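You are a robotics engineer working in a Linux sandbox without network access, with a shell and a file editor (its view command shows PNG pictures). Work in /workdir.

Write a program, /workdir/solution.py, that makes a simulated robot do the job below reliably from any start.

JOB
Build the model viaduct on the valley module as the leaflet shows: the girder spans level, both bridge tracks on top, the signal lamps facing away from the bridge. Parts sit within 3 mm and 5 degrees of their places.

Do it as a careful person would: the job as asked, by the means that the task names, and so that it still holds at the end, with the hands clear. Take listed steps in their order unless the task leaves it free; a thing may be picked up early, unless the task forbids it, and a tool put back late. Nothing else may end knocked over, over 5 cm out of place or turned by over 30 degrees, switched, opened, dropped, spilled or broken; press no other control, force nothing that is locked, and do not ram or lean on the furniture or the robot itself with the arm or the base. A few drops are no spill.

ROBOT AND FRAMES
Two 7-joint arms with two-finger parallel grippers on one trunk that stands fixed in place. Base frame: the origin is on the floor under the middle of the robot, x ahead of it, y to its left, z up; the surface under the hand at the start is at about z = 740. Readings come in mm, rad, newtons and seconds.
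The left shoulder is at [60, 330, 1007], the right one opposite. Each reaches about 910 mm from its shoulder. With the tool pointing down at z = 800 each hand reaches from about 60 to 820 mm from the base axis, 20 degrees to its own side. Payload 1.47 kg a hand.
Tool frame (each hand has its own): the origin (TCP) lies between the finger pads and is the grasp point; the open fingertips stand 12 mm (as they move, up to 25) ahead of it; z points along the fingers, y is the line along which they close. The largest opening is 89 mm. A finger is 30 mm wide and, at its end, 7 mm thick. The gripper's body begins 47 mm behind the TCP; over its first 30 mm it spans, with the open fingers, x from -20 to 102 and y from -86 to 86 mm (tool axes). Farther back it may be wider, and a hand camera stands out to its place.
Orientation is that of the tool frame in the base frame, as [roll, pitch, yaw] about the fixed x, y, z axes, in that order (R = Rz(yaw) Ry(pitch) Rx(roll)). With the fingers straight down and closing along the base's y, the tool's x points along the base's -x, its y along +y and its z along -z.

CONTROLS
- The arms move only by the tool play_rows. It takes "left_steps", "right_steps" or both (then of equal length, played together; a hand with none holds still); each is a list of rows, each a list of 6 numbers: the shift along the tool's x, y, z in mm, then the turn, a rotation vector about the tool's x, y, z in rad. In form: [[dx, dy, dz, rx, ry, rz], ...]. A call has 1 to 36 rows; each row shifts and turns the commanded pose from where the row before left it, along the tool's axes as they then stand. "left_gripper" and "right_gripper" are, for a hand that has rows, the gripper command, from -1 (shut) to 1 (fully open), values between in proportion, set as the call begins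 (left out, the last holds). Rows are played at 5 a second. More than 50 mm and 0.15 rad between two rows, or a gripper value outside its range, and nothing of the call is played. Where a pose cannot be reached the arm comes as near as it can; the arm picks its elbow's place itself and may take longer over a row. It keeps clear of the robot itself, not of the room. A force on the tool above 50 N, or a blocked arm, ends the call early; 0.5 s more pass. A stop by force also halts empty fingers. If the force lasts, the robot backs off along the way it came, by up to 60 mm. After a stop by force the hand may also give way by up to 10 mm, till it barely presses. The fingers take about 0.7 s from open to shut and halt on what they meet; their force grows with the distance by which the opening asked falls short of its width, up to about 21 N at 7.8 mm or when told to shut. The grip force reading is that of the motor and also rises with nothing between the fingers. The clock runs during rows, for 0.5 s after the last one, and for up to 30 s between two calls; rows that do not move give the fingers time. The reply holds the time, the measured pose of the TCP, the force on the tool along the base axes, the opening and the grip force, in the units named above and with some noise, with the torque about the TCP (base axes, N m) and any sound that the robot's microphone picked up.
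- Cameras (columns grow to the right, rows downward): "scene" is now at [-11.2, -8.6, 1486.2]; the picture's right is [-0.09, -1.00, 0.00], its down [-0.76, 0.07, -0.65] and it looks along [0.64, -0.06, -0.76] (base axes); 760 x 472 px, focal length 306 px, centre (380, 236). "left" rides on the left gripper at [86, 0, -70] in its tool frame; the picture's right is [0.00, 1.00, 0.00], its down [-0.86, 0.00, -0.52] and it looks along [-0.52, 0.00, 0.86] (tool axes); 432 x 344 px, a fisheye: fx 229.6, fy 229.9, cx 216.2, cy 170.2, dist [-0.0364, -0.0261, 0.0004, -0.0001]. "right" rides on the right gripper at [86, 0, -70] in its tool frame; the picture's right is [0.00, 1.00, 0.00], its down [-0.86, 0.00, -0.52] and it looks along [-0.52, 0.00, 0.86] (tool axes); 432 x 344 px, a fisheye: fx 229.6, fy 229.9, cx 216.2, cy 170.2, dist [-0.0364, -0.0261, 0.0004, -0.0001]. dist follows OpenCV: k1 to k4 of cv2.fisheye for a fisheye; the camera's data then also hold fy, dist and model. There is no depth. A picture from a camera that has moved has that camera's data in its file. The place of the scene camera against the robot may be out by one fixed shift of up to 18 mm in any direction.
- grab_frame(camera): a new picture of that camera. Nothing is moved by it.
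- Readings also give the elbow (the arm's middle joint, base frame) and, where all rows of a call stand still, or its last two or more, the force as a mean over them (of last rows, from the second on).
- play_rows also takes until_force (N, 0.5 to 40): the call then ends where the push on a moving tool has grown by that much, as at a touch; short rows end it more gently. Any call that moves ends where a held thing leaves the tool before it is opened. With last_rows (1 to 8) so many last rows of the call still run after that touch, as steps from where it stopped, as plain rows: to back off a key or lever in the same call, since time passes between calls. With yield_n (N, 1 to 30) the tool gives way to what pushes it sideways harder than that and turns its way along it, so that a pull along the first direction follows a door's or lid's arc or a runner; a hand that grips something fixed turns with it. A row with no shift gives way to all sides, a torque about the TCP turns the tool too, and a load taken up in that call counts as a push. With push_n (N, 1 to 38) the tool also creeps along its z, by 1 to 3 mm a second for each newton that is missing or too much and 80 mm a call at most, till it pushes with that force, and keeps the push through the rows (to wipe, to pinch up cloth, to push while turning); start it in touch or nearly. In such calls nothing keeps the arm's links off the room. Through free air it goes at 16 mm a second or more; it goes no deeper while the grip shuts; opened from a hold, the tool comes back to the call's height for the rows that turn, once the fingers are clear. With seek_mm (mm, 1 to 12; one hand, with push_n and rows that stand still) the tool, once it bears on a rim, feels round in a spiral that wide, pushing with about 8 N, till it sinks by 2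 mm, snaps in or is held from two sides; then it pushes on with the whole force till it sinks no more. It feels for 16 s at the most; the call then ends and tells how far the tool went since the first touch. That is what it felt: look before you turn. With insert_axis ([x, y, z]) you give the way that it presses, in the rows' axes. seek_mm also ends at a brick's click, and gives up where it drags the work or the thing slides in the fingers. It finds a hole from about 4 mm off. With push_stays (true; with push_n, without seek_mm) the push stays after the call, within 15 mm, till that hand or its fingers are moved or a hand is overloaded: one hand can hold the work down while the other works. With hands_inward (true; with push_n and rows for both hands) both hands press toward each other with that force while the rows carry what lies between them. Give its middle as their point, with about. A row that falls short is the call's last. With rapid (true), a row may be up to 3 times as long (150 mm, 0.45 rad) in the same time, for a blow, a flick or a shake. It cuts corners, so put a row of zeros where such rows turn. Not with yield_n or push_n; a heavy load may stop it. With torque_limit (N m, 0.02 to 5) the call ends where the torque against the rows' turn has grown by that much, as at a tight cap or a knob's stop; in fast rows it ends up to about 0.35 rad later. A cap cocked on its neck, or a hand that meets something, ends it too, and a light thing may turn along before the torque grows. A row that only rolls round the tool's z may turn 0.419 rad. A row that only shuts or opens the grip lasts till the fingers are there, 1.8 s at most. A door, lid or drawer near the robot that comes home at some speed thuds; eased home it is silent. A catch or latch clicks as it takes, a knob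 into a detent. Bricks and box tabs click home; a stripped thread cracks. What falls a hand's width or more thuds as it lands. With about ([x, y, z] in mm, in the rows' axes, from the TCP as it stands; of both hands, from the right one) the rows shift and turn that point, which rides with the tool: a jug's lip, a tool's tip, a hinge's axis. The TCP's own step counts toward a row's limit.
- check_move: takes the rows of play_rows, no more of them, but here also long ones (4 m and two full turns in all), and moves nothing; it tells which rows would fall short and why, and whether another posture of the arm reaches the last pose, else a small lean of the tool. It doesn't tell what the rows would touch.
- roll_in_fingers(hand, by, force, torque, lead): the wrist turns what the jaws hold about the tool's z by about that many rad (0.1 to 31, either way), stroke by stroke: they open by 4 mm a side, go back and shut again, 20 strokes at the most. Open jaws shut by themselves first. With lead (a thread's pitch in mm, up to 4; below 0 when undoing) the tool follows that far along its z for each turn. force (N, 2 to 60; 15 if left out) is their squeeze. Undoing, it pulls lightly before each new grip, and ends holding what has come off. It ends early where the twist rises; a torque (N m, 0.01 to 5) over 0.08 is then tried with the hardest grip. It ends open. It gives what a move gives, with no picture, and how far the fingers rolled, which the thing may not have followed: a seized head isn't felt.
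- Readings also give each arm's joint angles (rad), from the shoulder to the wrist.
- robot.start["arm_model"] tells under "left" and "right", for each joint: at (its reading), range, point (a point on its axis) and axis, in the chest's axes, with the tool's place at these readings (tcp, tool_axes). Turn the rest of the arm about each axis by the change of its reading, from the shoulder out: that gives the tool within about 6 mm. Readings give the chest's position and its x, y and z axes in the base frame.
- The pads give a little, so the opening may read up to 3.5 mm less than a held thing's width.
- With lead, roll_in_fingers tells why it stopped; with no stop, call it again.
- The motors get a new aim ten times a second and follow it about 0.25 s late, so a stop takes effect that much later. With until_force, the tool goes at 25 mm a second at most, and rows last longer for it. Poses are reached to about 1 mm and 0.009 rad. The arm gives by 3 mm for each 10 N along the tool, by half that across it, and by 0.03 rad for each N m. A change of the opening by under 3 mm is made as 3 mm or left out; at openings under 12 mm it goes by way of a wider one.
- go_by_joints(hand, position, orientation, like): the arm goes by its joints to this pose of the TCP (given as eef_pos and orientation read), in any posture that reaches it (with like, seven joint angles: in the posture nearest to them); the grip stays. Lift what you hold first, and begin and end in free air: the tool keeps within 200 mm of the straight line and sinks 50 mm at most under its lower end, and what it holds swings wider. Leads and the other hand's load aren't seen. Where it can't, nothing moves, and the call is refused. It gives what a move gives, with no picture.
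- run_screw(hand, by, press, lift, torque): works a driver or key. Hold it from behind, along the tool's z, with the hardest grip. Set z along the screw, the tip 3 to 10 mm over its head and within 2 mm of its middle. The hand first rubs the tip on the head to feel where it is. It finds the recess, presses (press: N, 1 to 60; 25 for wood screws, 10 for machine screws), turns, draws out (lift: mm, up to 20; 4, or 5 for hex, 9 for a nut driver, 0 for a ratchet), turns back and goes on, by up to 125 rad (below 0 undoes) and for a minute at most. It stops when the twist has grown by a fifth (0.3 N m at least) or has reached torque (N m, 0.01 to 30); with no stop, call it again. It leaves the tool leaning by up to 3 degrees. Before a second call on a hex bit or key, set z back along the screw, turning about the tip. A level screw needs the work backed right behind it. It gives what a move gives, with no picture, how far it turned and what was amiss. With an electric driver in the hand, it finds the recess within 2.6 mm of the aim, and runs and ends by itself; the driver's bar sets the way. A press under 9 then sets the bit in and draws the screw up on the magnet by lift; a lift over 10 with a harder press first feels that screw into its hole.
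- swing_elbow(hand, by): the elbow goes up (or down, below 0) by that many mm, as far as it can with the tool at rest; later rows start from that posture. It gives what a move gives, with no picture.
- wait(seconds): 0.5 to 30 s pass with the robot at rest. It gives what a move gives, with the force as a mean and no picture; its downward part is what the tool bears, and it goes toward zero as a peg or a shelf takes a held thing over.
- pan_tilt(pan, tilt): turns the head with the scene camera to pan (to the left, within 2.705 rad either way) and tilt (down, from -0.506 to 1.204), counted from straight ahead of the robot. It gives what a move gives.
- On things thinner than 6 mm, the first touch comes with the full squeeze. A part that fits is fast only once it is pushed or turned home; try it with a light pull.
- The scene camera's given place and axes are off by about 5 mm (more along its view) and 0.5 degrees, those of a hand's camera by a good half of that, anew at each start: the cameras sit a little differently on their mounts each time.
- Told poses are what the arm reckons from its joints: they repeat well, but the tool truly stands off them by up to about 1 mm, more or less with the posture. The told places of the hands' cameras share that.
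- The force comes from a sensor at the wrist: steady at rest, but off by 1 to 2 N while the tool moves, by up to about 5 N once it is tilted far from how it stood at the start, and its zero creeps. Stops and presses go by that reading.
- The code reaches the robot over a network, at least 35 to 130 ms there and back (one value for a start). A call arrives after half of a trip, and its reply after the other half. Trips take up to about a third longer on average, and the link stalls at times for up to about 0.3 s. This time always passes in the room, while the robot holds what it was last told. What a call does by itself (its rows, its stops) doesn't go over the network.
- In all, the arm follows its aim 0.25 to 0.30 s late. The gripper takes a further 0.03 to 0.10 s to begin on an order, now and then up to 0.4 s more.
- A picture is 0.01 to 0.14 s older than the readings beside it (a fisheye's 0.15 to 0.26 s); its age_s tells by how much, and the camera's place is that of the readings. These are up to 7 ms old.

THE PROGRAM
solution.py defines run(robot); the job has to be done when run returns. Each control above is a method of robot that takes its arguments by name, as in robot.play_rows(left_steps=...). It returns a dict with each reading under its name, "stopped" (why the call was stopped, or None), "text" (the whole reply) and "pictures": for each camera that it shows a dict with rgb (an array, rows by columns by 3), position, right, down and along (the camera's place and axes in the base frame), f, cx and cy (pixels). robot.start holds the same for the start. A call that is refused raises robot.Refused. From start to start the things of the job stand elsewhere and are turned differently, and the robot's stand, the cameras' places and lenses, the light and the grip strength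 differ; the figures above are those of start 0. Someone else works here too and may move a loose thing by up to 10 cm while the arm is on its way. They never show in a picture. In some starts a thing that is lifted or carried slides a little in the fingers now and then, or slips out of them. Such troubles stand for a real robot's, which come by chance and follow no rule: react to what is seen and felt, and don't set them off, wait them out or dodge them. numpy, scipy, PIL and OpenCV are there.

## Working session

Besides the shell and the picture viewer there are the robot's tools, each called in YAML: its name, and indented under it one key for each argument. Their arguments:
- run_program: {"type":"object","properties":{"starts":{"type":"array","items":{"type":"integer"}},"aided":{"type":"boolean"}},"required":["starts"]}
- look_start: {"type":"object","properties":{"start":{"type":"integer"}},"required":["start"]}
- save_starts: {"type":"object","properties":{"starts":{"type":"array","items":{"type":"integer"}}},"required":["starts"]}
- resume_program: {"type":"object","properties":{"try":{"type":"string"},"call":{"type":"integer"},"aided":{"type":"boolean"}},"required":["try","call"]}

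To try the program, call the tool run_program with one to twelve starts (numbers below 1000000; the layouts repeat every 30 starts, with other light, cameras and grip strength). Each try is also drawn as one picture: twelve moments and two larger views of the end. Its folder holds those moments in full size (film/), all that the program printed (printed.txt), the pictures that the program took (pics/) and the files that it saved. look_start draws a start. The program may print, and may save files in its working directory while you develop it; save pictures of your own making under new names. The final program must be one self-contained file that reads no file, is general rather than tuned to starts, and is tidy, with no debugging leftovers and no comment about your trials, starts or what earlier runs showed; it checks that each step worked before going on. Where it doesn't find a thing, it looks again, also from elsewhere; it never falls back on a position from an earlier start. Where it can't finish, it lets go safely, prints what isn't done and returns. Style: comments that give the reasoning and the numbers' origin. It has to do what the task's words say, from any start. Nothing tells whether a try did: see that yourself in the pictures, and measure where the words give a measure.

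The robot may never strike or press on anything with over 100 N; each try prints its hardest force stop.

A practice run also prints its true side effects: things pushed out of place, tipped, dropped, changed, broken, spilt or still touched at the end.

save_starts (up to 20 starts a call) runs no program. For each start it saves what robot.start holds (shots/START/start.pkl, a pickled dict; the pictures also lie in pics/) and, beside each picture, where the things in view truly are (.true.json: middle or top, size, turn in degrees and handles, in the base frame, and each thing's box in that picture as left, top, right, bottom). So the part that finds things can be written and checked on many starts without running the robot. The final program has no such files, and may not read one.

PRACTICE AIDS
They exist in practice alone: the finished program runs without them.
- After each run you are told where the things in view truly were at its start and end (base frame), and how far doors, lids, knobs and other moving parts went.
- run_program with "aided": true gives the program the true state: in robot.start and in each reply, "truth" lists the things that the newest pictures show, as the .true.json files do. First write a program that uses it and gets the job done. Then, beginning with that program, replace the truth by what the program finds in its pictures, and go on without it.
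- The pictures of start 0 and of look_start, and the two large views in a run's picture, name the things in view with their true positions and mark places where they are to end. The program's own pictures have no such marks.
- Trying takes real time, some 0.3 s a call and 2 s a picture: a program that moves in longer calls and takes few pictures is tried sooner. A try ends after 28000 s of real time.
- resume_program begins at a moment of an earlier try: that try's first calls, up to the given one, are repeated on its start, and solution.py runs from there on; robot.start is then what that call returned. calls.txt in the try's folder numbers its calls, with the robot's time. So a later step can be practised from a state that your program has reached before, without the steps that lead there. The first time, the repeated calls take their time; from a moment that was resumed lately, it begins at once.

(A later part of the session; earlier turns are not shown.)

```bash
cd /workdir && cat src/d_room.py src/e_move.py
```

```text
# ---------------------------------------------------------------- free room and reach

class Relief:
    """The bench as a map of heights in 1 mm cells. What clears it there also clears it on the way down."""

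    CORNER, CELLS, MOST = np.array([-290, -700]), np.array([520, 1400]), 12

    def __init__(self, module, solids):
        self.back = inv(module)
        # The bare table is left out, as the fingertips have to come within a millimetre or two of it.
        heights = np.full(self.CELLS, -50, np.int16)
        for solid, where in solids:
            self.add(heights, Solid(apply(self.back @ where, solid.blocks)))
        self.grown = [heights]
        for step in range(self.MOST):
            brush = cv2.getStructuringElement((cv2.MORPH_RECT, cv2.MORPH_CROSS)[step % 2], (3, 3))
            self.grown.append(cv2.dilate(self.grown[-1], brush) + 1)
        self.grown = np.array(self.grown).reshape(self.MOST + 1, -1)

    def add(self, heights, solid):
        for corners, normals, offsets in zip(solid.blocks, solid.normals, solid.offsets):
            low, high = [np.clip(c[:2] - self.CORNER, 0, self.CELLS).astype(int) for c in (corners.min(0), corners.max(0) + 2)]
            x, y = np.ogrid[low[0]:high[0], low[1]:high[1]]
            top, bottom = np.inf, -np.inf
            for (nx, ny, nz), offset in zip(normals, offsets):
                z = (offset + 0.3 - nx * (x + self.CORNER[0]) - ny * (y + self.CORNER[1])) / (nz if abs(nz) > 1e-6 else 1e-6)
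                top, bottom = (top, np.maximum(bottom, z)) if nz < -1e-6 else (np.minimum(top, z), bottom)
            patch = heights[low[0]:high[0], low[1]:high[1]]
            patch[:] = np.where(top >= bottom, np.maximum(patch, top), patch)

    def room(self, cloud, poses, floor=-np.inf):
        """For each pose the mm between the cloud and the nearest thing, up to MOST.

        It is -1 where they meet, or where the cloud comes nearer to the table than `floor`.
        """
        rooms = []
        for where in np.reshape(poses, (-1, 4, 4)):
            points = apply(self.back @ where, cloud)
            cell = np.clip(points[:, :2] - self.CORNER + 0.5, 0, self.CELLS - 1).astype(int) @ (self.CELLS[1], 1)
            near = points[:, 2] <= self.grown[-1, cell]
            rooms.append((points[near, 2] > self.grown[:, cell[near]]).all(1).sum() * (points[:, 2].min() >= floor) - 1)
        return np.array(rooms)


def relief_of(module, parts):
    return Relief(module, [(MODULE, module), (Solid(BENCH), module),
                           *[(part.kind.shape, part.where) for part in parts if part.where is not None]])


class Arm:
    """An arm's joints, as the start's arm model gives them."""

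    def __init__(self, start, name):
        model = start['arm_model'][name]
        chest = pose_along(start['chest position'], start['chest axes'])
        self.zero, self.limits = np.array(model['at']), np.array(model['range'])
        self.points, self.axes = apply(chest, model['point']), unit(np.array(model['axis']) @ chest[:3, :3].T)
        self.tool = chest @ pose_along(model['tcp'], model['tool_axes'])
        self.shoulder = self.points[0]

    def forward(self, joints):
        """For rows of joint angles: the tool's poses, and each joint's point and axis."""
        T, step = np.tile(np.eye(4), (2, len(joints), 1, 1))
        points, axes = [], []
        for point, axis, angles in zip(self.points, self.axes, np.transpose(joints - self.zero)):
            points.append(T[:, :3, :3] @ point + T[:, :3, 3])
            axes.append(T[:, :3, :3] @ axis)
            step[:, :3, :3] = Rotation.from_rotvec(np.outer(angles, axis)).as_matrix()
            step[:, :3, 3] = point - step[:, :3, :3] @ point
            T = T @ step
        return T @ self.tool, np.stack(points, 1), np.stack(axes, 1)

    def inverse(self, poses):
        """Joint angles with the elbow up for each pose; NaN where it is out of easy reach.

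        The last joint only rolls the tool, so five joints are solved for the tool's place and
        pointing, and the third stays put. Its other values are tried where that fails.
        """
        poses = np.reshape(poses, (-1, 4, 4))
        found, free = np.full((len(poses), 7), np.nan), [0, 1, 3, 4, 5]
        for swivel in (0.0, 0.5, -0.5):
            todo = np.isnan(found[:, 0])
            goal = poses[todo]
            q = np.tile([0, 0.4, swivel, 1.6, 0, 1.2, 0], (len(goal), 1))
            out = goal[:, :3, 3] - self.shoulder
            q[:, 0] = np.arctan2(out[:, 1], out[:, 0]) * np.sign(self.axes[0, 2]) - swivel / 2
            for _ in range(14):
                T, points, axes = self.forward(q)
                tcp, pointing = T[:, None, :3, 3], T[:, None, :3, 2]
                miss = np.c_[(goal[:, :3, 3] - tcp[:, 0]) / 300, goal[:, :3, 2] - pointing[:, 0]]
                slope = np.concatenate([np.cross(axes, tcp - points) / 300, np.cross(axes, pointing)], 2)[:, free]
                step = np.linalg.solve(slope @ slope.transpose(0, 2, 1) + 1e-4 * np.eye(5), slope @ miss[..., None])[..., 0]
                q[:, free] += step / np.maximum(1, np.abs(step).max(1, keepdims=True) / 0.5)
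            q[:, 6] = np.arctan2((np.cross(T[:, :3, 0], goal[:, :3, 0]) * axes[:, 6]).sum(1), (T[:, :3, 0] * goal[:, :3, 0]).sum(1))
            good = (np.abs(miss).max(1) < 2e-3) & ((q > self.limits[:, 0] + 0.1) & (q < self.limits[:, 1] - 0.1)).all(1)
            # The elbow is straight at 0.4 rad and the arm follows rows badly near there.
            good &= q[:, 3] > 0.72
            found[np.flatnonzero(todo)[good]] = q[good]
            if good.all():
                break
        return found


# ---------------------------------------------------------------- moving and looking

class Trouble(Exception):
    """Something didn't go as planned; the step is then taken again from a new look."""


class Refusal(Trouble):
    """The robot would not take a call, and nothing moved."""


class Hand(Arm):
    def __init__(self, start, name):
        super().__init__(start, name)
        self.name, self.side = name, 1 if name == 'left' else -1
        self.correction = np.zeros(6)   # how its camera truly sits against the told place
        self.part = None                # what it holds
        self.grip = None                # how it took that
        self.hold = None                # that part's pose in the tool's frame
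        self.balks = []                 # where on the table it has failed to set that part down
        self.aim = None                 # the pose last commanded, while the arm is known to follow it
        self.parked = False
        # Beside its own shoulder and above all things: out of the other arm's way and the scene camera's.
        self.parking = pose((330, 470 * self.side, 1080)) @ turn_z(90 * self.side) @ DOWN


class Mover:
    """Moves one hand at a time and keeps it clear of what is known to stand on the bench."""

    def __init__(self, robot):
        self.robot, self.reading = robot, robot.start
        self.hands = [Hand(robot.start, name) for name in ('left', 'right')]
        self.relief = None

    def call(self, control, **arguments):
        try:
            self.reading = getattr(self.robot, control)(**arguments)
        except self.robot.Refused as refusal:
            raise Refusal(f'{control} was refused: {refusal}') from None
        return self.reading['stopped']

    def read(self, hand, what):
        return np.array(self.reading[f'{hand.name}_{what}'])

    def tool(self, hand):
        return pose(self.read(hand, 'eef_pos'), Rotation.from_euler('xyz', self.read(hand, 'orientation')).as_rotvec())

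    def opening(self, hand):
        return round(float(self.read(hand, 'width')))

    def cloud(self, hand):
        """The hand with what it holds, as points in the tool's frame."""
        points = gripper_cloud(self.opening(hand))
        return points if hand.part is None else np.concatenate([points, apply(hand.hold, hand.part.kind.cloud)])

    def commanded(self, hand):
        """The pose that the next row goes on from. The joints follow it in steps of 0.1 degrees, so
        reckoning from the measured pose would add one such step's error to the next."""
        now = self.tool(hand)
        return now if hand.aim is None or gap(now, hand.aim)[0] > 1.6 else hand.aim

    def slide(self, hand, *poses, step=20.0, **options):
        """Goes straight from pose to pose in rows of so many mm; tells why it stopped, if it did."""
        rows = []
        for begin, end in zip((self.commanded(hand), *poses), poses):
            way = inv(begin) @ end
            shift, turn = way[:3, 3], turn_of(way)
            count = int(max(np.linalg.norm(shift) / step, np.linalg.norm(turn) / 0.08)) + 1
            rows += [[*(shift @ pose(turn=turn * i / count)[:3, :3] / count).tolist(), *(turn / count).tolist()] for i in range(count)]
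        for first in range(0, len(rows), 36):
            hand.aim = None
            if stopped := self.call('play_rows', **{f'{hand.name}_steps': rows[first:first + 36]}, **options):
                return stopped
        hand.aim = poses[-1]
        return None

    def lower(self, hand, goal, *onward, **options):
        """Goes down to a pose, coming straight over it in the first 4 mm, and from there on through others."""
        drop = self.commanded(hand)[2, 3] - goal[2, 3]
        return self.slide(hand, *[shifted(goal, (0, 0, drop - 4))] * int(drop > 6), goal, *onward, **options)

    def rise(self, hand, height):
        return self.slide(hand, shifted(self.commanded(hand), (0, 0, height)), step=12.0)

    def fingers(self, hand, opening):
        self.call('play_rows', **{f'{hand.name}_steps': [[0] * 6] * 4, f'{hand.name}_gripper': min(1, opening / 44.5 - 1)})

    def routes(self, hand, goal):
        """Ways to a pose as lists of joint angles, shortest first: straight, or drawn up and back at either end."""
        def detours(end):
            back = unit((hand.shoulder - end[:3, 3]) * (1, 1, 0))
            poses = [shifted(end, (0, 0, up) + away * way) for up in (50, 120) for away in (0, 70, 160)
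                     for way in (back, np.array([-1, 0, 0]))[:2 if away else 1]]
            return [[]] + [[q] for q in hand.inverse(poses) if np.isfinite(q[0])]

        first, last = self.read(hand, 'joint angles'), hand.inverse(goal)[0]
        if np.isnan(last[0]):
            return []
        routes = [[first, *a, *b, last] for a, b in itertools.product(detours(self.tool(hand)), detours(goal))]
        return sorted(routes, key=lambda route: len(route) / 4 + np.abs(np.diff(route, axis=0)[:, :6]).sum())

    def clear_route(self, hand, goal, refused):
        """The shortest route that clears the bench and leads by none of the refused steps between postures."""
        cloud, rooms = self.cloud(hand), {}

        def room(a, b):
            if (key := (*a, *b)) not in rooms:
                # No point of the hand moves much more than 15 mm between two of these postures.
                poses = hand.forward(np.linspace(a, b, int(np.abs(b - a) @ (45, 45, 20, 30, 20, 20, 8)) + 2))[0]
                rooms[key] = Relief.MOST if self.relief is None else self.relief.room(cloud, poses, floor=10).min()
            return rooms[key]

        for route in self.routes(hand, goal):
            # It may begin or end near something, but comes no nearer on the way.
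            legs, begin, end = list(zip(route, route[1:])), room(route[0], route[0]), room(route[-1], route[-1])
            if end >= 2 and all(room(*leg) >= min(10, begin - 1, end - 1) and not any(np.allclose(leg, other, atol=0.05) for other in refused)
                                for leg in legs):
                return route
        raise Trouble(f'no clear way for the {hand.name} hand')

    def swing(self, hand, joints, to):
        stopped = self.call('go_by_joints', hand=hand.name, position=to[:3, 3].tolist(), like=joints.tolist(),
                            orientation=Rotation.from_matrix(to[:3, :3]).as_euler('xyz').tolist())
        hand.parked, hand.aim = False, None
        if stopped:
            raise Trouble(f'the {hand.name} arm stopped on its way: {stopped}')

    def travel(self, hand, goal):
        """Goes through free air to a pose, once the other arm is out of the way."""
        other, refused = self.hands[hand is self.hands[0]], []
        if not other.parked and goal is not hand.parking:
            self.travel(other, other.parking)
        while len(refused) < 12:
            route = self.clear_route(hand, goal, refused)
            try:
                for leg in zip(route, route[1:]):
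                    # A loaded hand may not be turned by half a turn or more at once.
                    count = int(np.abs(leg[1] - leg[0])[[0, 6]].sum() / 2.8) + 1 if hand.part else 1
                    for joints in np.linspace(*leg, count + 1)[1:]:
                        self.swing(hand, joints, goal if np.allclose(joints, route[-1]) else hand.forward([joints])[0][0])
            except Refusal:
                note('PRINT', 'refused leg', leg[0], leg[1])
                refused.append(leg)
            else:
                hand.parked, hand.aim = goal is hand.parking, goal
                return
        raise Trouble(f'the {hand.name} arm finds no way')

    def look(self, hand):
        """A picture from a hand at rest; it may be a quarter second old, hence the wait."""
        self.call('wait', seconds=0.5)
        view = View(self.robot.grab_frame(camera=hand.name)['pictures'][hand.name])
        view.hand, view.tool = hand, self.tool(hand)
        view.place = nudged(view.told, hand.correction)
        view.in_front = [(gripper(self.opening(hand)), view.told @ inv(MOUNT))]
        return view
```

```bash
cd /workdir && cat src/f_find.py
```

```text
# ---------------------------------------------------------------- finding things

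def on_table(x, y, degrees):
    return pose((x, y, TABLE)) @ turn_z(degrees)


def flat(x):
    """A twist from a shift and a turn on the table."""
    return np.array([x[0], x[1], 0, 0, 0, x[2]])


def find_module(view, around, reach, step):
    """The module's pose near a guess, and its edges' support. It is the one large green thing on the bench."""
    # Walls and bench are near grey, so the picture's median colour stands for that of the light.
    rgb = cv2.GaussianBlur(view.rgb / np.median(view.rgb.reshape(-1, 3), 0), (0, 0), 1.0)
    green = np.clip((rgb[..., 1] - rgb[..., [0, 2]].max(2)) / (rgb[..., 1] + 0.1) / 0.1, 0, 1).astype(np.float32)
    # It is green but for the river, its shore and the banks' inner walls; the table round it is not.
    points, normals, _, blocks = MODULE.skin(18.0)
    bare = (normals[:, 0] == 0) & ((np.abs(points[:, 1] + 43) < 30) | (normals[:, 1] * points[:, 1] < -190))
    apron = Solid([block((-85, 20), 265, (-1, 0))]).skin(18.0)[0]
    ground = blocks < len(GROUND) - 3
    points, sign = np.r_[points[ground], apron], np.r_[np.where(bare[ground], -1, 1), -np.ones(len(apron))]
    seen = view.sees(apply(around, points), [(MODULE, around)]) & (points[:, 2] >= 0)
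    seen &= (points[:, 2] > 0) | (MODULE.distance(points) > 3)
    shifts = np.array([(x, y, 0) for x, y in itertools.product(np.arange(-reach, reach + 1, step), repeat=2)])
    guesses = []
    for turned in (around @ turn_z(degrees) for degrees in np.arange(-7, 8) * step / 4):
        scores = sample(green, view.project(apply(turned, points[seen]) + shifts[:, None])) @ sign[seen]
        guesses.append((scores.max(), shifted(turned, shifts[scores.argmax()])))
    fits = []
    for _, where in sorted(guesses, key=lambda guess: -guess[0])[:3]:
        for reaches in ((6, 4, 3), (3, 2, 1.5)):
            sighting = Sighting(view, MODULE, where, lambda x: inv(view.place) @ nudged(where, flat(x)))
            x, support = fit([sighting], (10, 10, 0.05), reaches)
            where = nudged(where, flat(x))
        fits.append((where, support))
    return max(fits, key=lambda found: found[1])


def calibrate(views, module, others=()):
    """Fits the module's pose and how each hand's camera truly sits to views of the module from all sides."""
    hands = list(dict.fromkeys(view.hand for view in views))
    # A camera may sit some mm off across its view, more along it, and about 0.3 degrees askew.
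    doubt, x = [2, 2, 0.01] + [2, 2, 4, 0.005, 0.005, 0.005] * len(hands), None

    def camera(view, x):
        return nudged(view.told, x[3 + 6 * hands.index(view.hand):])

    for reaches in ((8, 6, 4), (3, 2, 1.5, 1.5)):
        sightings = [Sighting(view, MODULE, module if x is None else nudged(module, flat(x)),
                              lambda x, view=view: inv(camera(view, x)) @ nudged(module, flat(x)), others) for view in views]
        x, support = fit(sightings, doubt, reaches, x)
        for view in views:
            view.place = camera(view, x)
    for hand, correction in zip(hands, x[3:].reshape(-1, 6)):
        hand.correction = correction
    return nudged(module, flat(x)), support


class Evidence:
    """What edges a set of views shows in the space over a patch of the table, gathered in a grid.

    A true edge shows at the same cell from all sides and adds up; what only lines up from one
    side cancels. Level edges are kept as vectors of twice their angle, upright ones as a number.
    """

    CELL, LAYER, LAYERS, RIM = 2.0, 4.0, 26, 46

    def __init__(self, views, module, x, y):
        self.module = module
        self.x, self.y = [np.arange(low - self.RIM * self.CELL, high + self.RIM * self.CELL, self.CELL) for low, high in (x, y)]
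        self.sums = np.zeros((self.LAYERS, 3, len(self.x), len(self.y)), np.float32)
        weights = np.zeros_like(self.sums[:, 0])
        for view in views:
            channel = (view.slopes[0] ** 2 + view.slopes[1] ** 2).argmax(2)[..., None]
            slope = np.concatenate([np.take_along_axis(s, channel, 2) for s in view.slopes], 2) / np.float32(view.grain)
            power = (slope ** 2).sum(2, keepdims=True)
            field = np.dstack([slope, power / (power + 3.0 ** 2)])
            for layer in range(self.LAYERS):
                self.add(view, field, layer, weights[layer])
        self.sums /= weights[:, None] + 0.5

    def add(self, view, field, layer, weights):
        # The mapping is smooth, so it is worked out for every eighth cell and stretched.
        x, y = np.meshgrid(*[a[0] + self.CELL * (3.5 + np.arange(-8, len(a) + 8, 8)) for a in (self.x, self.y)], indexing='ij')
        points = np.stack([x, y, np.full_like(x, layer * self.LAYER)], 2)
        at, *moved = [view.project(apply(self.module, points + step)) for step in np.r_[[(0, 0, 0)], np.eye(3)]]
        # A view counts in full where it resolves 1.25 mm and not at all beyond 2.5 mm.
        ways = [m - at for m in moved]
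        weight = np.clip(np.sqrt(np.abs(np.linalg.det(np.stack(ways[:2], 2)))) * 2.5 - 1, 0, 1) * view.covers(at, 12)
        if not weight.any():
            return
        u, v, xu, xv, yu, yv, zu, zv, weight = [
            cv2.resize(a.astype(np.float32), None, fx=8, fy=8)[8:8 + len(self.x), 8:8 + len(self.y)]
            for a in np.dstack([at, *ways, weight]).transpose(2, 0, 1)]
        gu, gv, strength = cv2.split(cv2.remap(field, u, v, cv2.INTER_NEAREST))
        nx, ny, strength = gu * xu + gv * xv, gu * yu + gv * yv, strength * weight
        level = strength / (nx * nx + ny * ny + 1e-6)
        length = zu * zu + zv * zv
        self.sums[layer, 0] += level * (ny * ny - nx * nx)
        self.sums[layer, 1] -= level * 2 * nx * ny
        self.sums[layer, 2] += strength * (length - 2 * (gu * zu + gv * zv) ** 2 / (gu * gu + gv * gv + 1e-6)) / (length + 0.02)
        weights += weight

    def guesses(self, kind, count, rest=np.eye(4)):
        """The poses on the table that the edges bear out best for a kind resting in a certain way."""
        # Edges count by the share of the views from above that show them.
        eyes = [(150 * np.cos(a), 150 * np.sin(a), 220) for a in np.arange(8) * np.pi / 4]
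        share = np.mean([kind.rough.facing(apply(inv(rest), eye)) for eye in eyes], 0) * np.linalg.norm(kind.rough.pieces, axis=1)
        step = np.degrees(3 / np.linalg.norm((apply(rest, kind.cloud))[:, :2], axis=1).max())
        turns = np.linspace(0, 360 / len(kind.turns), int(360 / len(kind.turns) / step) + 1, endpoint=False)
        rows, columns = len(self.x) - 2 * self.RIM, len(self.y) - 2 * self.RIM
        best, best_turn = np.full((rows, columns), -1, np.float32), np.zeros((rows, columns))
        picks = np.searchsorted(np.cumsum(share), spread(100, 1) * share.sum())
        for degrees in turns:
            T = turn_z(degrees) @ rest
            cells = np.rint(apply(T, kind.rough.points[picks]) / (self.CELL, self.CELL, self.LAYER)).astype(int)
            dx, dy, dz = unit(kind.rough.pieces[picks] @ T[:3, :3].T).T
            score = np.zeros((rows, columns), np.float32)
            for (i, j, layer), factors in zip(cells + (self.RIM, self.RIM, 0), np.c_[dx * dx - dy * dy, 2 * dx * dy, dz * dz]):
                for channel in (2,) if factors[2] > 0.5 else (0, 1):
                    cv2.scaleAdd(self.sums[min(layer, self.LAYERS - 1), channel, i:i + rows, j:j + columns], factors[channel] / 100, score, score)
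            best_turn[score > best], best = degrees, np.maximum(best, score)
        i, j = np.nonzero(best >= cv2.dilate(best, np.ones((9, 9))))
        order = np.argsort(-best[i, j])[:count]
        return [(best[a, b], self.module @ pose((self.x[a + self.RIM], self.y[b + self.RIM], 0)) @ turn_z(best_turn[a, b]) @ rest)
                for a, b in zip(i[order], j[order])]


# How far a part may be from a guess, along and about its own axes. Upright on the table it can't
# sink or tilt, but the told poses err a little.
STANDING, ANYHOW = np.array([3, 3, 0.3, 0.002, 0.002, 0.1]), np.array([3, 3, 3, 0.08, 0.08, 0.08])


def refine(kind, guess, views, others, doubt, reaches=(4, 3, 2, 1.5)):
    """Lays a part on its edges in the views. Gives its pose and their support."""
    frame, local, x = guess @ pose(kind.middle), pose(-kind.middle), np.zeros(6)
    for some in (reaches[:-2], reaches[-2:]):
        sightings = [Sighting(view, kind.shape, nudged(frame, x) @ local,
                              lambda x, back=inv(view.place) @ frame: nudged(back, x) @ local, others) for view in views]
        x, support = fit(sightings, doubt, some, x)
    return nudged(frame, x) @ local, support


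def measure(kind, guess, views, others, doubt):
    """Like refine, but rails, sleepers and courses of stone also fit one row off: so it hops on by 4 mm while that fits better."""
    half, best = kind.high - kind.middle, refine(kind, guess, views, others, doubt)
    sizes = np.r_[4, 4, 4, 4 / np.sqrt(half @ half - half ** 2)]
    hops = [pose(kind.middle) @ nudged(np.eye(4), hop * sign) @ pose(-kind.middle) for hop in np.diag(sizes)[doubt > sizes / 5] for sign in (1, -1)]
    for _ in range(3):
        better = max((refine(kind, best[0] @ hop, views, others, doubt) for hop in hops), key=lambda found: found[1])
        if better[1] < best[1] + 0.015:
            break
        best = better
    return best


def overlap(kind, where, solids):
    """How deep a part would lie in the solids."""
    return max(-solid.distance(apply(inv(place) @ where, kind.cloud)).min() for solid, place in solids)


def nearest_views(views, point, others):
    return sorted((view for view in views if view.sees(point[None], others)[0]),
                  key=lambda view: np.linalg.norm(view.place[:3, 3] - point))[:5]


def search(views, module, wanted, others):
    """Finds the parts that stand on the table, as many of each kind as are wanted. Gives their kinds, poses and supports."""
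    evidence, finds = Evidence(views, module, *TABLE_TOP), []
    for kind, count in wanted.items():
        for _, guess in evidence.guesses(kind, count + 3):
            near = nearest_views(views, apply(guess, kind.middle), others)
            if len(near) > 1 and overlap(kind, guess, others) < 4:
                # What isn't the same both ways round looks much the same from afar, so both are tried.
                for degrees in (0, 180)[:3 - len(kind.turns)]:
                    where, support = refine(kind, guess @ turn_z(degrees), near, others, STANDING)
                    finds.append((kind, *(measure(kind, where, near, others, STANDING) if 0.4 < support < 0.7 else (where, support))))
    # One kind fits some edges of another, but the true kind has the better support and takes the place.
    found, left = [], collections.Counter(wanted)
    for kind, where, support in sorted(finds, key=lambda find: -find[2]):
        if left[kind] and support > 0.47 and all(overlap(kind, where, [(k.hull, w)]) < 2 and overlap(k, w, [(kind.hull, where)]) < 2
                                                 for k, w, _ in found):
            found.append((kind, where, support))
            left[kind] -= 1
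    return found


def find_in_hand(kind, hold, view, others):
    """A held part's pose in the tool's frame, its support, and whether it has plainly slid from `hold`.

    The pads fix it across the grip, but it may sink some mm and shift or swing along them. Each
    fit is weighed by its support, worth about 60 independent edges, against how far it strays.
    """
    across = view.tool[:3, 1]
    along = unit(np.cross(across, -Z))
    pads = pose_along(apply(view.tool, (0, 0, 10)), [along, across, np.cross(along, across)])
    local, tries = inv(pads) @ view.tool @ hold, []
    sighting = Sighting(view, kind.shape, view.tool @ hold, None, others)
    slides = [(x, 0, z, 0, swing, 0) for x, z, swing in itertools.product((-2.5, 0, 2.5), (-1, 2), (-0.1, -0.05, 0, 0.05, 0.1))]
    twist = 0.03 if kind is SIGNAL else 0.01        # the pads can't square up the thin edges of a signal's head
    for sunk, doubt, odds, starts in ((0, (1.2, 0.7, 0.5, 0.01, 0.012, twist), 0, [None]),
                                      (2.5, (2.2, 0.7, 1.8, 0.01, 0.05, twist), -2.5, slides)):
        frame = pads @ pose((0, 0, sunk))
        sighting.relative = lambda x, back=inv(view.place) @ frame: nudged(back, x) @ local
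        for start in starts:
            x, support = fit([sighting], doubt, (3, 2, 1.5, 1.5), start)
            tries.append((odds + 60 * support - ((x / doubt) ** 2).sum() / 2, inv(view.tool) @ nudged(frame, x) @ local, support, sunk > 0))
    return max(tries, key=lambda found: found[0])[1:]


def site_shift(view, seat, solids, others):
    """Where the things round a seat appear against where they are reckoned to be.

    The arm's small errors move the camera with them, so what is seen in one picture with the held
    part is a better guide than the reckoning. They come to about 0.7 mm.
    """
    frame, sightings = pose(seat[:3, 3]), []
    for shape, where in solids:
        near = np.linalg.norm(apply(where, shape.points) - seat[:3, 3], axis=1) < 110
        sightings.append(Sighting(view, shape, where, lambda x, where=where: inv(view.place) @ nudged(frame, x) @ inv(frame) @ where,
                                  [other for other in solids if other[1] is not where] + others, near))
    x, support = fit(sightings, (0.7, 0.7, 0.5, 1e-4, 1e-4, 0.002), (3, 2, 1.5))
    return nudged(frame, x) @ inv(frame), support
```

```bash
cd /workdir && cat src/g_plan.py src/h_look.py
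```

```text
# ---------------------------------------------------------------- choosing hands and grips

# `onset` is the tool's pose in the part's frame as the fingers shut, `tool` once they have squared the part up.
Grip = collections.namedtuple('Grip', 'onset tool width opening cost')
Move = collections.namedtuple('Move', 'cost part hand grip goal seated', defaults=[None] * 5)

CARRY = 115     # the tallest part stands 100 mm high


class Part:
    def __init__(self, kind, where):
        self.kind = kind
        self.where = where      # None while it is held
        self.step = None        # the step of the leaflet that it fulfils

    @property
    def middle(self):
        return apply(self.where, self.kind.middle)


@functools.lru_cache(None)
def grips_from(kind, up):
    """The ways to take a part that has this side up: by each pair of faces, the camera on either side, the hand leaning or not."""
    found, up = [], unit(np.array(up))
    for faces, side in itertools.product(kind.faces, (1, -1)):
        if abs(faces.across @ up) > 0.6:
            continue
        along = unit(np.cross(up, faces.across * side))
        plumb = pose_along((0, 0, 0), [along, faces.across * side, np.cross(along, faces.across * side)])
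        pad = np.array([(a, 0, fingertip(faces.width) - b) for a in range(-15, 16) for b in range(36)])
        skew = pose(faces.bearing) @ faces.skew @ inv(pose(faces.bearing))
        # The lower fingertip stays 1.5 mm above what the part lies on.
        most = ((faces.bearing - kind.corners) @ up).max() - 1.5 - abs(faces.across @ up) * (faces.width / 2 + 12)
        depths = [(min(faces.depth, most), 0)] + [(5, 1.5)] * int(up[2] < 1 and min(faces.depth, most) > 8)
        for (depth, dearer), lean in itertools.product(depths, (0, 10, -10, 20, -20, 30, -30, 45, -45, 60, -60)):
            if depth < 2.5:
                continue
            points = apply(turn_y(lean), pad)
            bears = points[np.abs(points[:, 2].max() - depth - points[:, 2]) < 1.5].mean(0)
            tool = pose(faces.bearing) @ plumb @ pose((-bears[0], 0, depth - points[:, 2].max())) @ turn_y(lean)
            if kind.shape.distance(apply(tool, gripper_cloud(round(faces.width + 1), -30))).min() < 0:
                continue
            # 7 mm of play on each side is ample; 4 mm gets in beside a close neighbour; a tilted part needs more.
            for play, tighter in ((7 + 20 * abs(faces.across @ up), 0), (4, 0.8)):
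                opening = round(faces.width + 2 * play + 30 * abs(faces.skew[0, 1]))
                if opening >= 14:
                    found.append(Grip(skew @ tool, tool, faces.width, opening, faces.cost + dearer + tighter))
    return found


def grips(kind, where):
    """The grips that suit a part as it lies, and those that suit it upright."""
    return grips_from(kind, (0, 0, 1)) + ([] if where[2, 2] > 0.999 else grips_from(kind, tuple(where[2, :3].round(2))))


def from_above(tools):
    """Whether the hand leans by 65 degrees at most, and its closing line by 35."""
    return (tools[..., 2, 2] < -0.42) & (np.abs(tools[..., 2, 1]) < 0.58)


def release_opening(grip):
    """4 mm of play on each side. Under 12 mm the fingers would go by way of a wider opening."""
    return round(max(14, grip.width + 8))


def height_of(cloud, where):
    return apply(where, cloud)[:, 2].min() - TABLE


def approach_height(kind, where):
    """How far above its place a carried part arrives: over the standing parts, and on the module over its banks."""
    height = height_of(kind.cloud, where)
    return CARRY if height < 5 else max(35, 142 - height)


def lying_over(kind, where, parts):
    """The parts that are in the way of lifting a part from a pose or lowering it there."""
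    points, normals, _, _ = kind.shape.skin(3.0)
    # Pins and girders reach up to 5.5 mm into what rests on them.
    points = apply(where, points[normals @ where[2, :3] < -0.5]) + (0, 0, 6.5)
    return [part for part in parts if part.kind.shape.hides(
        apply(inv(part.where), points[0] + 1e4 * Z), apply(inv(part.where), points), -0.5).sum() > 1]


def cheapest(moves):
    return min([Move(np.inf), *moves], key=lambda move: move.cost)


class Planner:
    """Prices the ways to move a part. Tight room, a stretched arm, a leaning hand and a poor view cost more."""

    def __init__(self, hands, module, parts, part):
        self.hands, self.module, self.part, self.kind = hands, module, part, part.kind
        self.relief = relief_of(module, [other for other in parts if other is not part])
        if holder := next((hand for hand in hands if hand.part is part), None):
            self.grips = [holder.grip._replace(tool=inv(holder.hold))]
            self.fetch = np.array([[0 if hand is holder else np.inf] for hand in hands])
            self.level = len(self.kind.rests) - 1
        else:
            options, itself = grips(self.kind, part.where), Relief(module, [(self.kind.shape, part.where)])
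            fetch = self.access(options, part.where, True)
            best = [g for g in np.argsort(fetch.min(0)) if np.isfinite(fetch[:, g].min())
                    and itself.room(gripper_cloud(options[g].opening), part.where @ options[g].onset)[0] >= 0]
            self.fetch, self.grips = fetch[:, best], [options[g] for g in best]
            self.level = np.argmax([max(rest[2, :3] @ part.where[2, :3] for rest in rests) for rests in self.kind.rests])
        self.tools = np.reshape([grip.tool for grip in self.grips], (-1, 4, 4))

    def access(self, options, where, picking, seated=False):
        """What it costs each hand to take or leave the part at a pose with each grip; infinite where it can't."""
        costs = np.full((len(self.hands), len(options)), np.inf)
        tools = where @ np.reshape([grip.onset if picking else grip.tool for grip in options], (-1, 4, 4))
        clouds = [gripper_cloud(grip.opening if picking else release_opening(grip)) for grip in options]
        rooms = np.array([self.relief.room(cloud, tool, floor=1)[0] if from_above(tool) else -1 for cloud, tool in zip(clouds, tools)])
        free = np.flatnonzero(rooms >= 2)
        if not len(free):
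            return costs
        raised = tools[free]
        raised[:, 2, 3] += [max(40, CARRY - height_of(clouds[g], tools[g])) for g in free] if picking else approach_height(self.kind, where)
        for hand, row in zip(self.hands, costs):
            joints = hand.inverse(np.r_[tools[free], raised]).reshape(2, -1, 7)
            row[free] = np.where(np.abs(joints[0] - joints[1]).max(1) < 1,
                                 np.maximum(0, (1.1 - joints[..., 3].min(0)) / 0.4) ** 2 + 0.6 * np.abs(joints[..., 2]).max(0), np.inf)
        for g in np.flatnonzero(np.isfinite(costs).any(0)):
            costs[:, g] += (4 / rooms[g]) ** 2 + 2 * np.arccos(-tools[g, 2, 2].clip(-1, 1)) ** 2 + options[g].cost * picking
            if seated:
                costs[:, g] += 3 / (3 + self.foot_in_view(where @ pose((0, 0, self.kind.pauses[-1])), options[g]))
        return costs

    def foot_in_view(self, where, grip):
        """How many pieces of the edges of the part's foot the hand's own camera sees."""
        eye = (grip.tool @ MOUNT)[:3, 3]
        foot = self.kind.rough.points[self.kind.rough.facing(eye) & (self.kind.rough.points[:, 2] < 11)]
        return (~MODULE.hides(apply(inv(self.module) @ where, eye), apply(inv(self.module) @ where, foot), 0)).sum() if len(foot) else 0

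    def to(self, goal, seated):
        """The cheapest single move to a pose."""
        usable = np.flatnonzero(from_above(goal @ self.tools))[:100]
        costs = self.fetch[:, usable] + self.access([self.grips[g] for g in usable], goal, False, seated)
        return cheapest(Move(cost, self.part, self.hands[h], self.grips[usable[g]], goal, seated) for (h, g), cost in np.ndenumerate(costs))

    def spots(self, rest, avoid):
        """Poses on the bare table with room all round. Straight ahead of the robot both hands reach well, so those come first."""
        rest = pose((0, 0, -apply(rest, self.kind.cloud)[:, 2].min())) @ pose(-apply(rest, self.kind.middle) * (1, 1, 0)) @ rest
        places = [self.module @ pose((x, y, 0)) for x in range(-185, 120, 25) for y in range(-360, 361, 40)]
        for place in sorted(places, key=lambda place: np.linalg.norm(place[:2, 3] - (450, 0))):
            if all(np.linalg.norm(place[:2, 3] - point[:2]) > 120 for point in avoid):
                for spot in (place @ turn_z(degrees) @ rest for degrees in range(0, 360, 45)):
                    if (apply(self.relief.back @ spot, self.kind.cloud)[:, 0].min() > TABLE_TOP[0][0] + 12
                            and self.relief.room(self.kind.cloud, spot)[0] == Relief.MOST):
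                        yield spot

    def by_way_of(self, rest, goals, seated, avoid):
        """The first of two moves that bring the part to one of the goals, with it lying so on the table in between."""
        options = [grip for grip in grips(self.kind, rest) if grip.cost < 2.1 and from_above(rest @ grip.onset)]
        arrive = np.min([self.access(options, goal, False, seated) for goal in goals], 0) if goals else np.zeros((2, len(options)))
        order = np.argsort(arrive.min(0) + [grip.cost for grip in options])[:40]
        options, arrive, best = [options[g] for g in order], arrive[:, order], Move(np.inf)
        if not from_above(rest @ self.tools).any() or np.isinf(arrive.min()):
            return best
        for count, spot in enumerate(itertools.islice(self.spots(rest, avoid), 320)):
            first = self.to(spot, False)
            if first.cost < best.cost:
                best = cheapest([best, first._replace(cost=first.cost + (self.access(options, spot, True) + arrive).min())])
            if best.cost < self.fetch.min() + arrive.min() + 0.5 + count / 10:
                break
        return best

    def to_table(self, seats=(), avoid=()):
        """A move to the table that brings the part nearer to a seat: upright if it can be, else lying more handily than now."""
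        goals = list(seats)
        for level, rests in enumerate(self.kind.rests[:self.level + 1]):
            best = cheapest(self.by_way_of(rest, goals, level == 0, avoid) for rest in rests)
            if np.isfinite(best.cost):
                break
            goals = [spot for rest in rests for spot in itertools.islice(self.spots(rest, avoid), 0, 120, 7)]
        return best

    def toward(self, seat):
        """The next move toward a seat: straight there, unless the part lies fallen or a new grip would do much better."""
        seats = [seat @ turn_z(degrees) for degrees in self.kind.turns]
        move = cheapest(self.to(goal, True) for goal in seats if self.level == 0)
        if move.cost > 3 and self.grips:
            relay = self.to_table(seats)
            # A makeshift grip is worse for seating than for setting down.
            if np.isinf(move.cost) or relay.cost + 1 < move.cost + move.grip.cost:
                return relay
        return move


# ---------------------------------------------------------------- keeping track of where things are

# Where the left hand's camera stands for a survey, in the module's frame, and which way it looks; the
# right hand's views are their mirror images. Together they show every part of the table from several sides.
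SURVEY = [((-260, 60, 250), 0), ((-250, 290, 250), 0), ((-60, 320, 250), 0), ((-75, 60, 215), 0), ((-130, 10, 250), 90),
          ((0, 0, 220), 90), ((-10, 190, 270), 90), ((-110, 430, 250), 270), ((20, 410, 250), 270), ((0, 130, 220), 270)]

SURE = 0.62     # support: a right pose seen from close by has 0.7 to 0.9, a wrong one under 0.6


class Watcher(Mover):
    def __init__(self, robot):
        super().__init__(robot)
        self.module = None
        self.parts = []         # those whose places are known, and the one that is held
        self.stale = True       # whether the table has to be surveyed before the next move

    def solids(self, but=None):
        return [(MODULE, self.module), *[(part.kind.shape, part.where) for part in self.parts
                                         if part.where is not None and part is not but]]

    def built(self, but=None):
        return [(MODULE, self.module), *[(part.kind.shape, part.where) for part in self.parts
                                         if part.step is not None and part is not but]]

    def seat_of(self, step):
        _, at, degrees = STEPS[step]
        return self.module @ pose(at) @ turn_z(degrees)

    def enter(self, part, where):
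        """Takes a measured pose for a part's place, and tells from it whether the part is built in or stands on the table."""
        kind, part.step = part.kind, None
        for step, degrees in itertools.product(range(len(STEPS)), kind.turns):
            seat = self.seat_of(step) @ turn_z(degrees)
            shift, turn = gap(seat @ pose(kind.middle), where @ pose(kind.middle))
            # The job allows 3 mm and 5 degrees. Sockets, pins and girders hold a part that is down within 3 degrees,
            # which is finer than it can be measured on a signal; an end that has caught stands 4.5 mm high or more.
            ends = apply(where, [(x, 0, 0) for x in (kind.low[0], kind.high[0])])[:, 2] - seat[2, 3]
            if STEPS[step][0] is kind and shift < 2.8 and turn < 15 and where[2, 2] > np.cos(np.radians(4.5)) and ends.max() < 2.2:
                part.where, part.step = seat, step
                return
        if where[2, 2] > 0.998 and abs(where[2, 3] - TABLE) < 2:
            where = on_table(*where[:2, 3], np.degrees(np.arctan2(where[1, 0], where[0, 0])))
        height = height_of(kind.corners, where)
        part.where = shifted(where, (0, 0, -height * (height < 1.5)))

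    def viewpoint(self, hand, camera, heading):
        """A pose with the fingers down and the camera at a place, facing about the heading; None if there is none in easy reach."""
        poses = [camera @ pose((0, 0, higher)) @ turn_z(heading + more * hand.side) @ DOWN @ pose(-MOUNT[:3, 3])
                 for higher in (0, 40, 80) for more in (0, 15, -15, 30, -30, 45)]
        joints = hand.inverse(poses)
        good = (joints[:, 2] == 0) & (joints[:, 6] < 2.2) & (self.relief.room(self.cloud(hand), poses) >= 8)
        return poses[good.argmax()] if good.any() else None

    def views_round(self, point, above, count, views=(), but=None):
        """Adds close pictures of a place to those given till there are so many, from sides as far apart as can be reached."""
        views, others, options = list(views), self.solids(but), []
        for hand, heading in itertools.product(self.hands, range(0, 360, 30)):
            poses = [pose(point + (0, 0, above + up)) @ turn_z(heading) @ pose((-back, 0, 0)) @ DOWN
                     for up, back in ((0, -10), (35, 0), (10, 55), (70, 0), (45, 70), (110, 0), (60, 130))]
            for rank, (tool, joints) in enumerate(zip(poses, hand.inverse(poses))):
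                if (joints[2] == 0 and self.relief.room(gripper_cloud(89), tool, floor=20)[0] >= 10 and not any(
                        solid.hides(apply(inv(place) @ tool, MOUNT[:3, 3]), apply(inv(place), [point]), -1)[0] for solid, place in others)):
                    options.append((hand, tool, joints, rank))
                    break

        def worth(option):
            hand, tool, joints, rank = option
            apart = min([gap(view.tool, tool)[1] for view in views] + [90 if count < 3 else 180])
            return apart - 6 * rank - 30 * hand.parked - 3 * np.abs(joints - self.read(hand, 'joint angles')).max()

        while len(views) < count and options:
            hand, tool, _, _ = options.pop(max(range(len(options)), key=lambda i: worth(options[i])))
            if self.opening(hand) < 85:
                self.fingers(hand, 89)
            self.travel(hand, tool)
            views.append(self.look(hand))
            # The arm's small errors move its camera; what stands fast round the place shows by how much.
            views[-1].place = inv(site_shift(views[-1], pose(point), self.built(but), [])[0]) @ views[-1].place
        return views

    def examine(self, part):
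        """Measures a part's pose from close by, and tells whether it was there. If not, it counts as lost."""
        self.relief = relief_of(self.module, self.parts)
        above = apply(part.where, part.kind.corners)[:, 2].max() - part.middle[2] + 45
        views = []
        for count in (2, 4):
            views = self.views_round(part.middle, above, count, views, part)
            where, support = measure(part.kind, part.where, views, self.solids(but=part), ANYHOW)
            D = inv(part.where @ pose(part.kind.middle)) @ where @ pose(part.kind.middle)
            note('left', D[:3, 3], np.degrees(turn_of(D)), support)
            if len(views) > 1 and support > (SURE if count == 2 else 0.54):
                self.enter(part, where)
                return True
        self.parts.remove(part)
        return False

    def locate_module(self):
        """Finds the module from the head, then closely from a hand above it."""
        for hand in self.hands:
            self.travel(hand, hand.parking)
        for (pan, tilt), hand in zip(((-0.1, 0.88), (0.15, 0.8), (-0.35, 0.95), (-0.1, 0.7)), self.hands[::-1] * 2):
            self.call('pan_tilt', pan=pan, tilt=tilt)
            self.call('wait', seconds=0.5)
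            scene = View(self.robot.grab_frame(camera='scene')['pictures']['scene'])
            rough, support = find_module(scene, on_table(600, 0, 0), 250, 10)
            self.relief = relief_of(rough, self.parts)
            if support < 0.5 or (where := self.viewpoint(hand, rough @ pose((-206, 0, 330)), 0)) is None:
                continue
            self.travel(hand, where)
            view = self.look(hand)
            module, support = calibrate([view], find_module(view, rough, 40, 4)[0])
            note('module', module[:2, 3], turn_of(module)[2], support)
            if support > 0.65:
                return module
            self.travel(hand, hand.parking)
        raise Trouble('the valley module was not found')

    def survey(self):
        """Looks over the whole table with both hands, checks what is built in and finds the other parts."""
        if self.module is None:
            self.module = self.locate_module()
        self.parts = [part for part in self.parts if part.step is not None]
        # Until the parts are found, one may stand anywhere on the table.
        self.relief = Relief(self.module, [*self.solids(), (Solid([*BENCH, block(215, 430, (0, 102))]), self.module)])
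        views = []
        for hand in self.hands:
            self.fingers(hand, 89)
            for (x, y, z), heading in SURVEY:
                where = self.viewpoint(hand, self.module @ pose((x, y * hand.side, z)), heading * hand.side)
                if where is not None:
                    self.travel(hand, where)
                    views.append(self.look(hand))
        self.module, support = calibrate(views, self.module, self.solids()[1:])
        note('survey', len(views), self.module[:2, 3], turn_of(self.module)[2], support)
        if support < 0.6:
            self.module = None
            raise Trouble('the module is no longer where it was')
        for part in self.parts:
            part.where = self.seat_of(part.step)
        doubtful = []
        for part in list(self.parts):
            others, step = self.solids(but=part), part.step
            where, support = refine(part.kind, part.where, nearest_views(views, part.middle, others[:1]), others, ANYHOW / 2)
            self.enter(part, where)
            note('built', part.kind.name, gap(self.seat_of(step), where), support, part.step == step)
            if part.step != step or support < 0.5:
                part.where, part.step = self.seat_of(step), step
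                doubtful.append(part)
        wanted = collections.Counter(kind for kind, _, _ in STEPS) - collections.Counter(part.kind for part in self.parts)
        for kind, where, support in search(views, self.module, wanted, self.solids()):
            self.parts.append(Part(kind, where))
            note('found', kind.name, support)
            if support < 0.6:
                doubtful.append(self.parts[-1])
        for part in doubtful:
            self.examine(part)
        self.stale = False
        if len(self.parts) < len(STEPS):
            raise RuntimeError('lost')

    def confirm(self, part, view):
        """Whether a part still shows where it is thought to be; if it stands on the table, its pose is made more exact."""
        where, support = refine(part.kind, part.where, [view], self.solids(but=part), STANDING / 2, (3, 2, 1.5))
        note('confirm', part.kind.name, gap(part.where, where), support)
        if support > 0.5 and part.where[2, 2] > 0.999:
            part.where = where
        return support > 0.38

    def check_neighbours(self, view, around):
        """Makes sure that the loose parts near a place haven't been moved, as far as the view shows them."""
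        for part in self.parts:
            if part.step is not None or part.where is None or np.linalg.norm(part.where[:2, 3] - around[:2, 3]) > 180:
                continue
            sighting = Sighting(view, part.kind.rough, part.where, lambda x: inv(view.place) @ shifted(part.where, (*x, 0)), self.solids(but=part))
            if len(sighting.points) > 0.3 * len(part.kind.rough.points):
                support = fit([sighting], (1, 1), (2, 1.5))[1]
                note('near', part.kind.name, support)
                if support < 0.3:
                    self.stale = True
                    raise Trouble(f'a {part.kind.name} has been moved')
```

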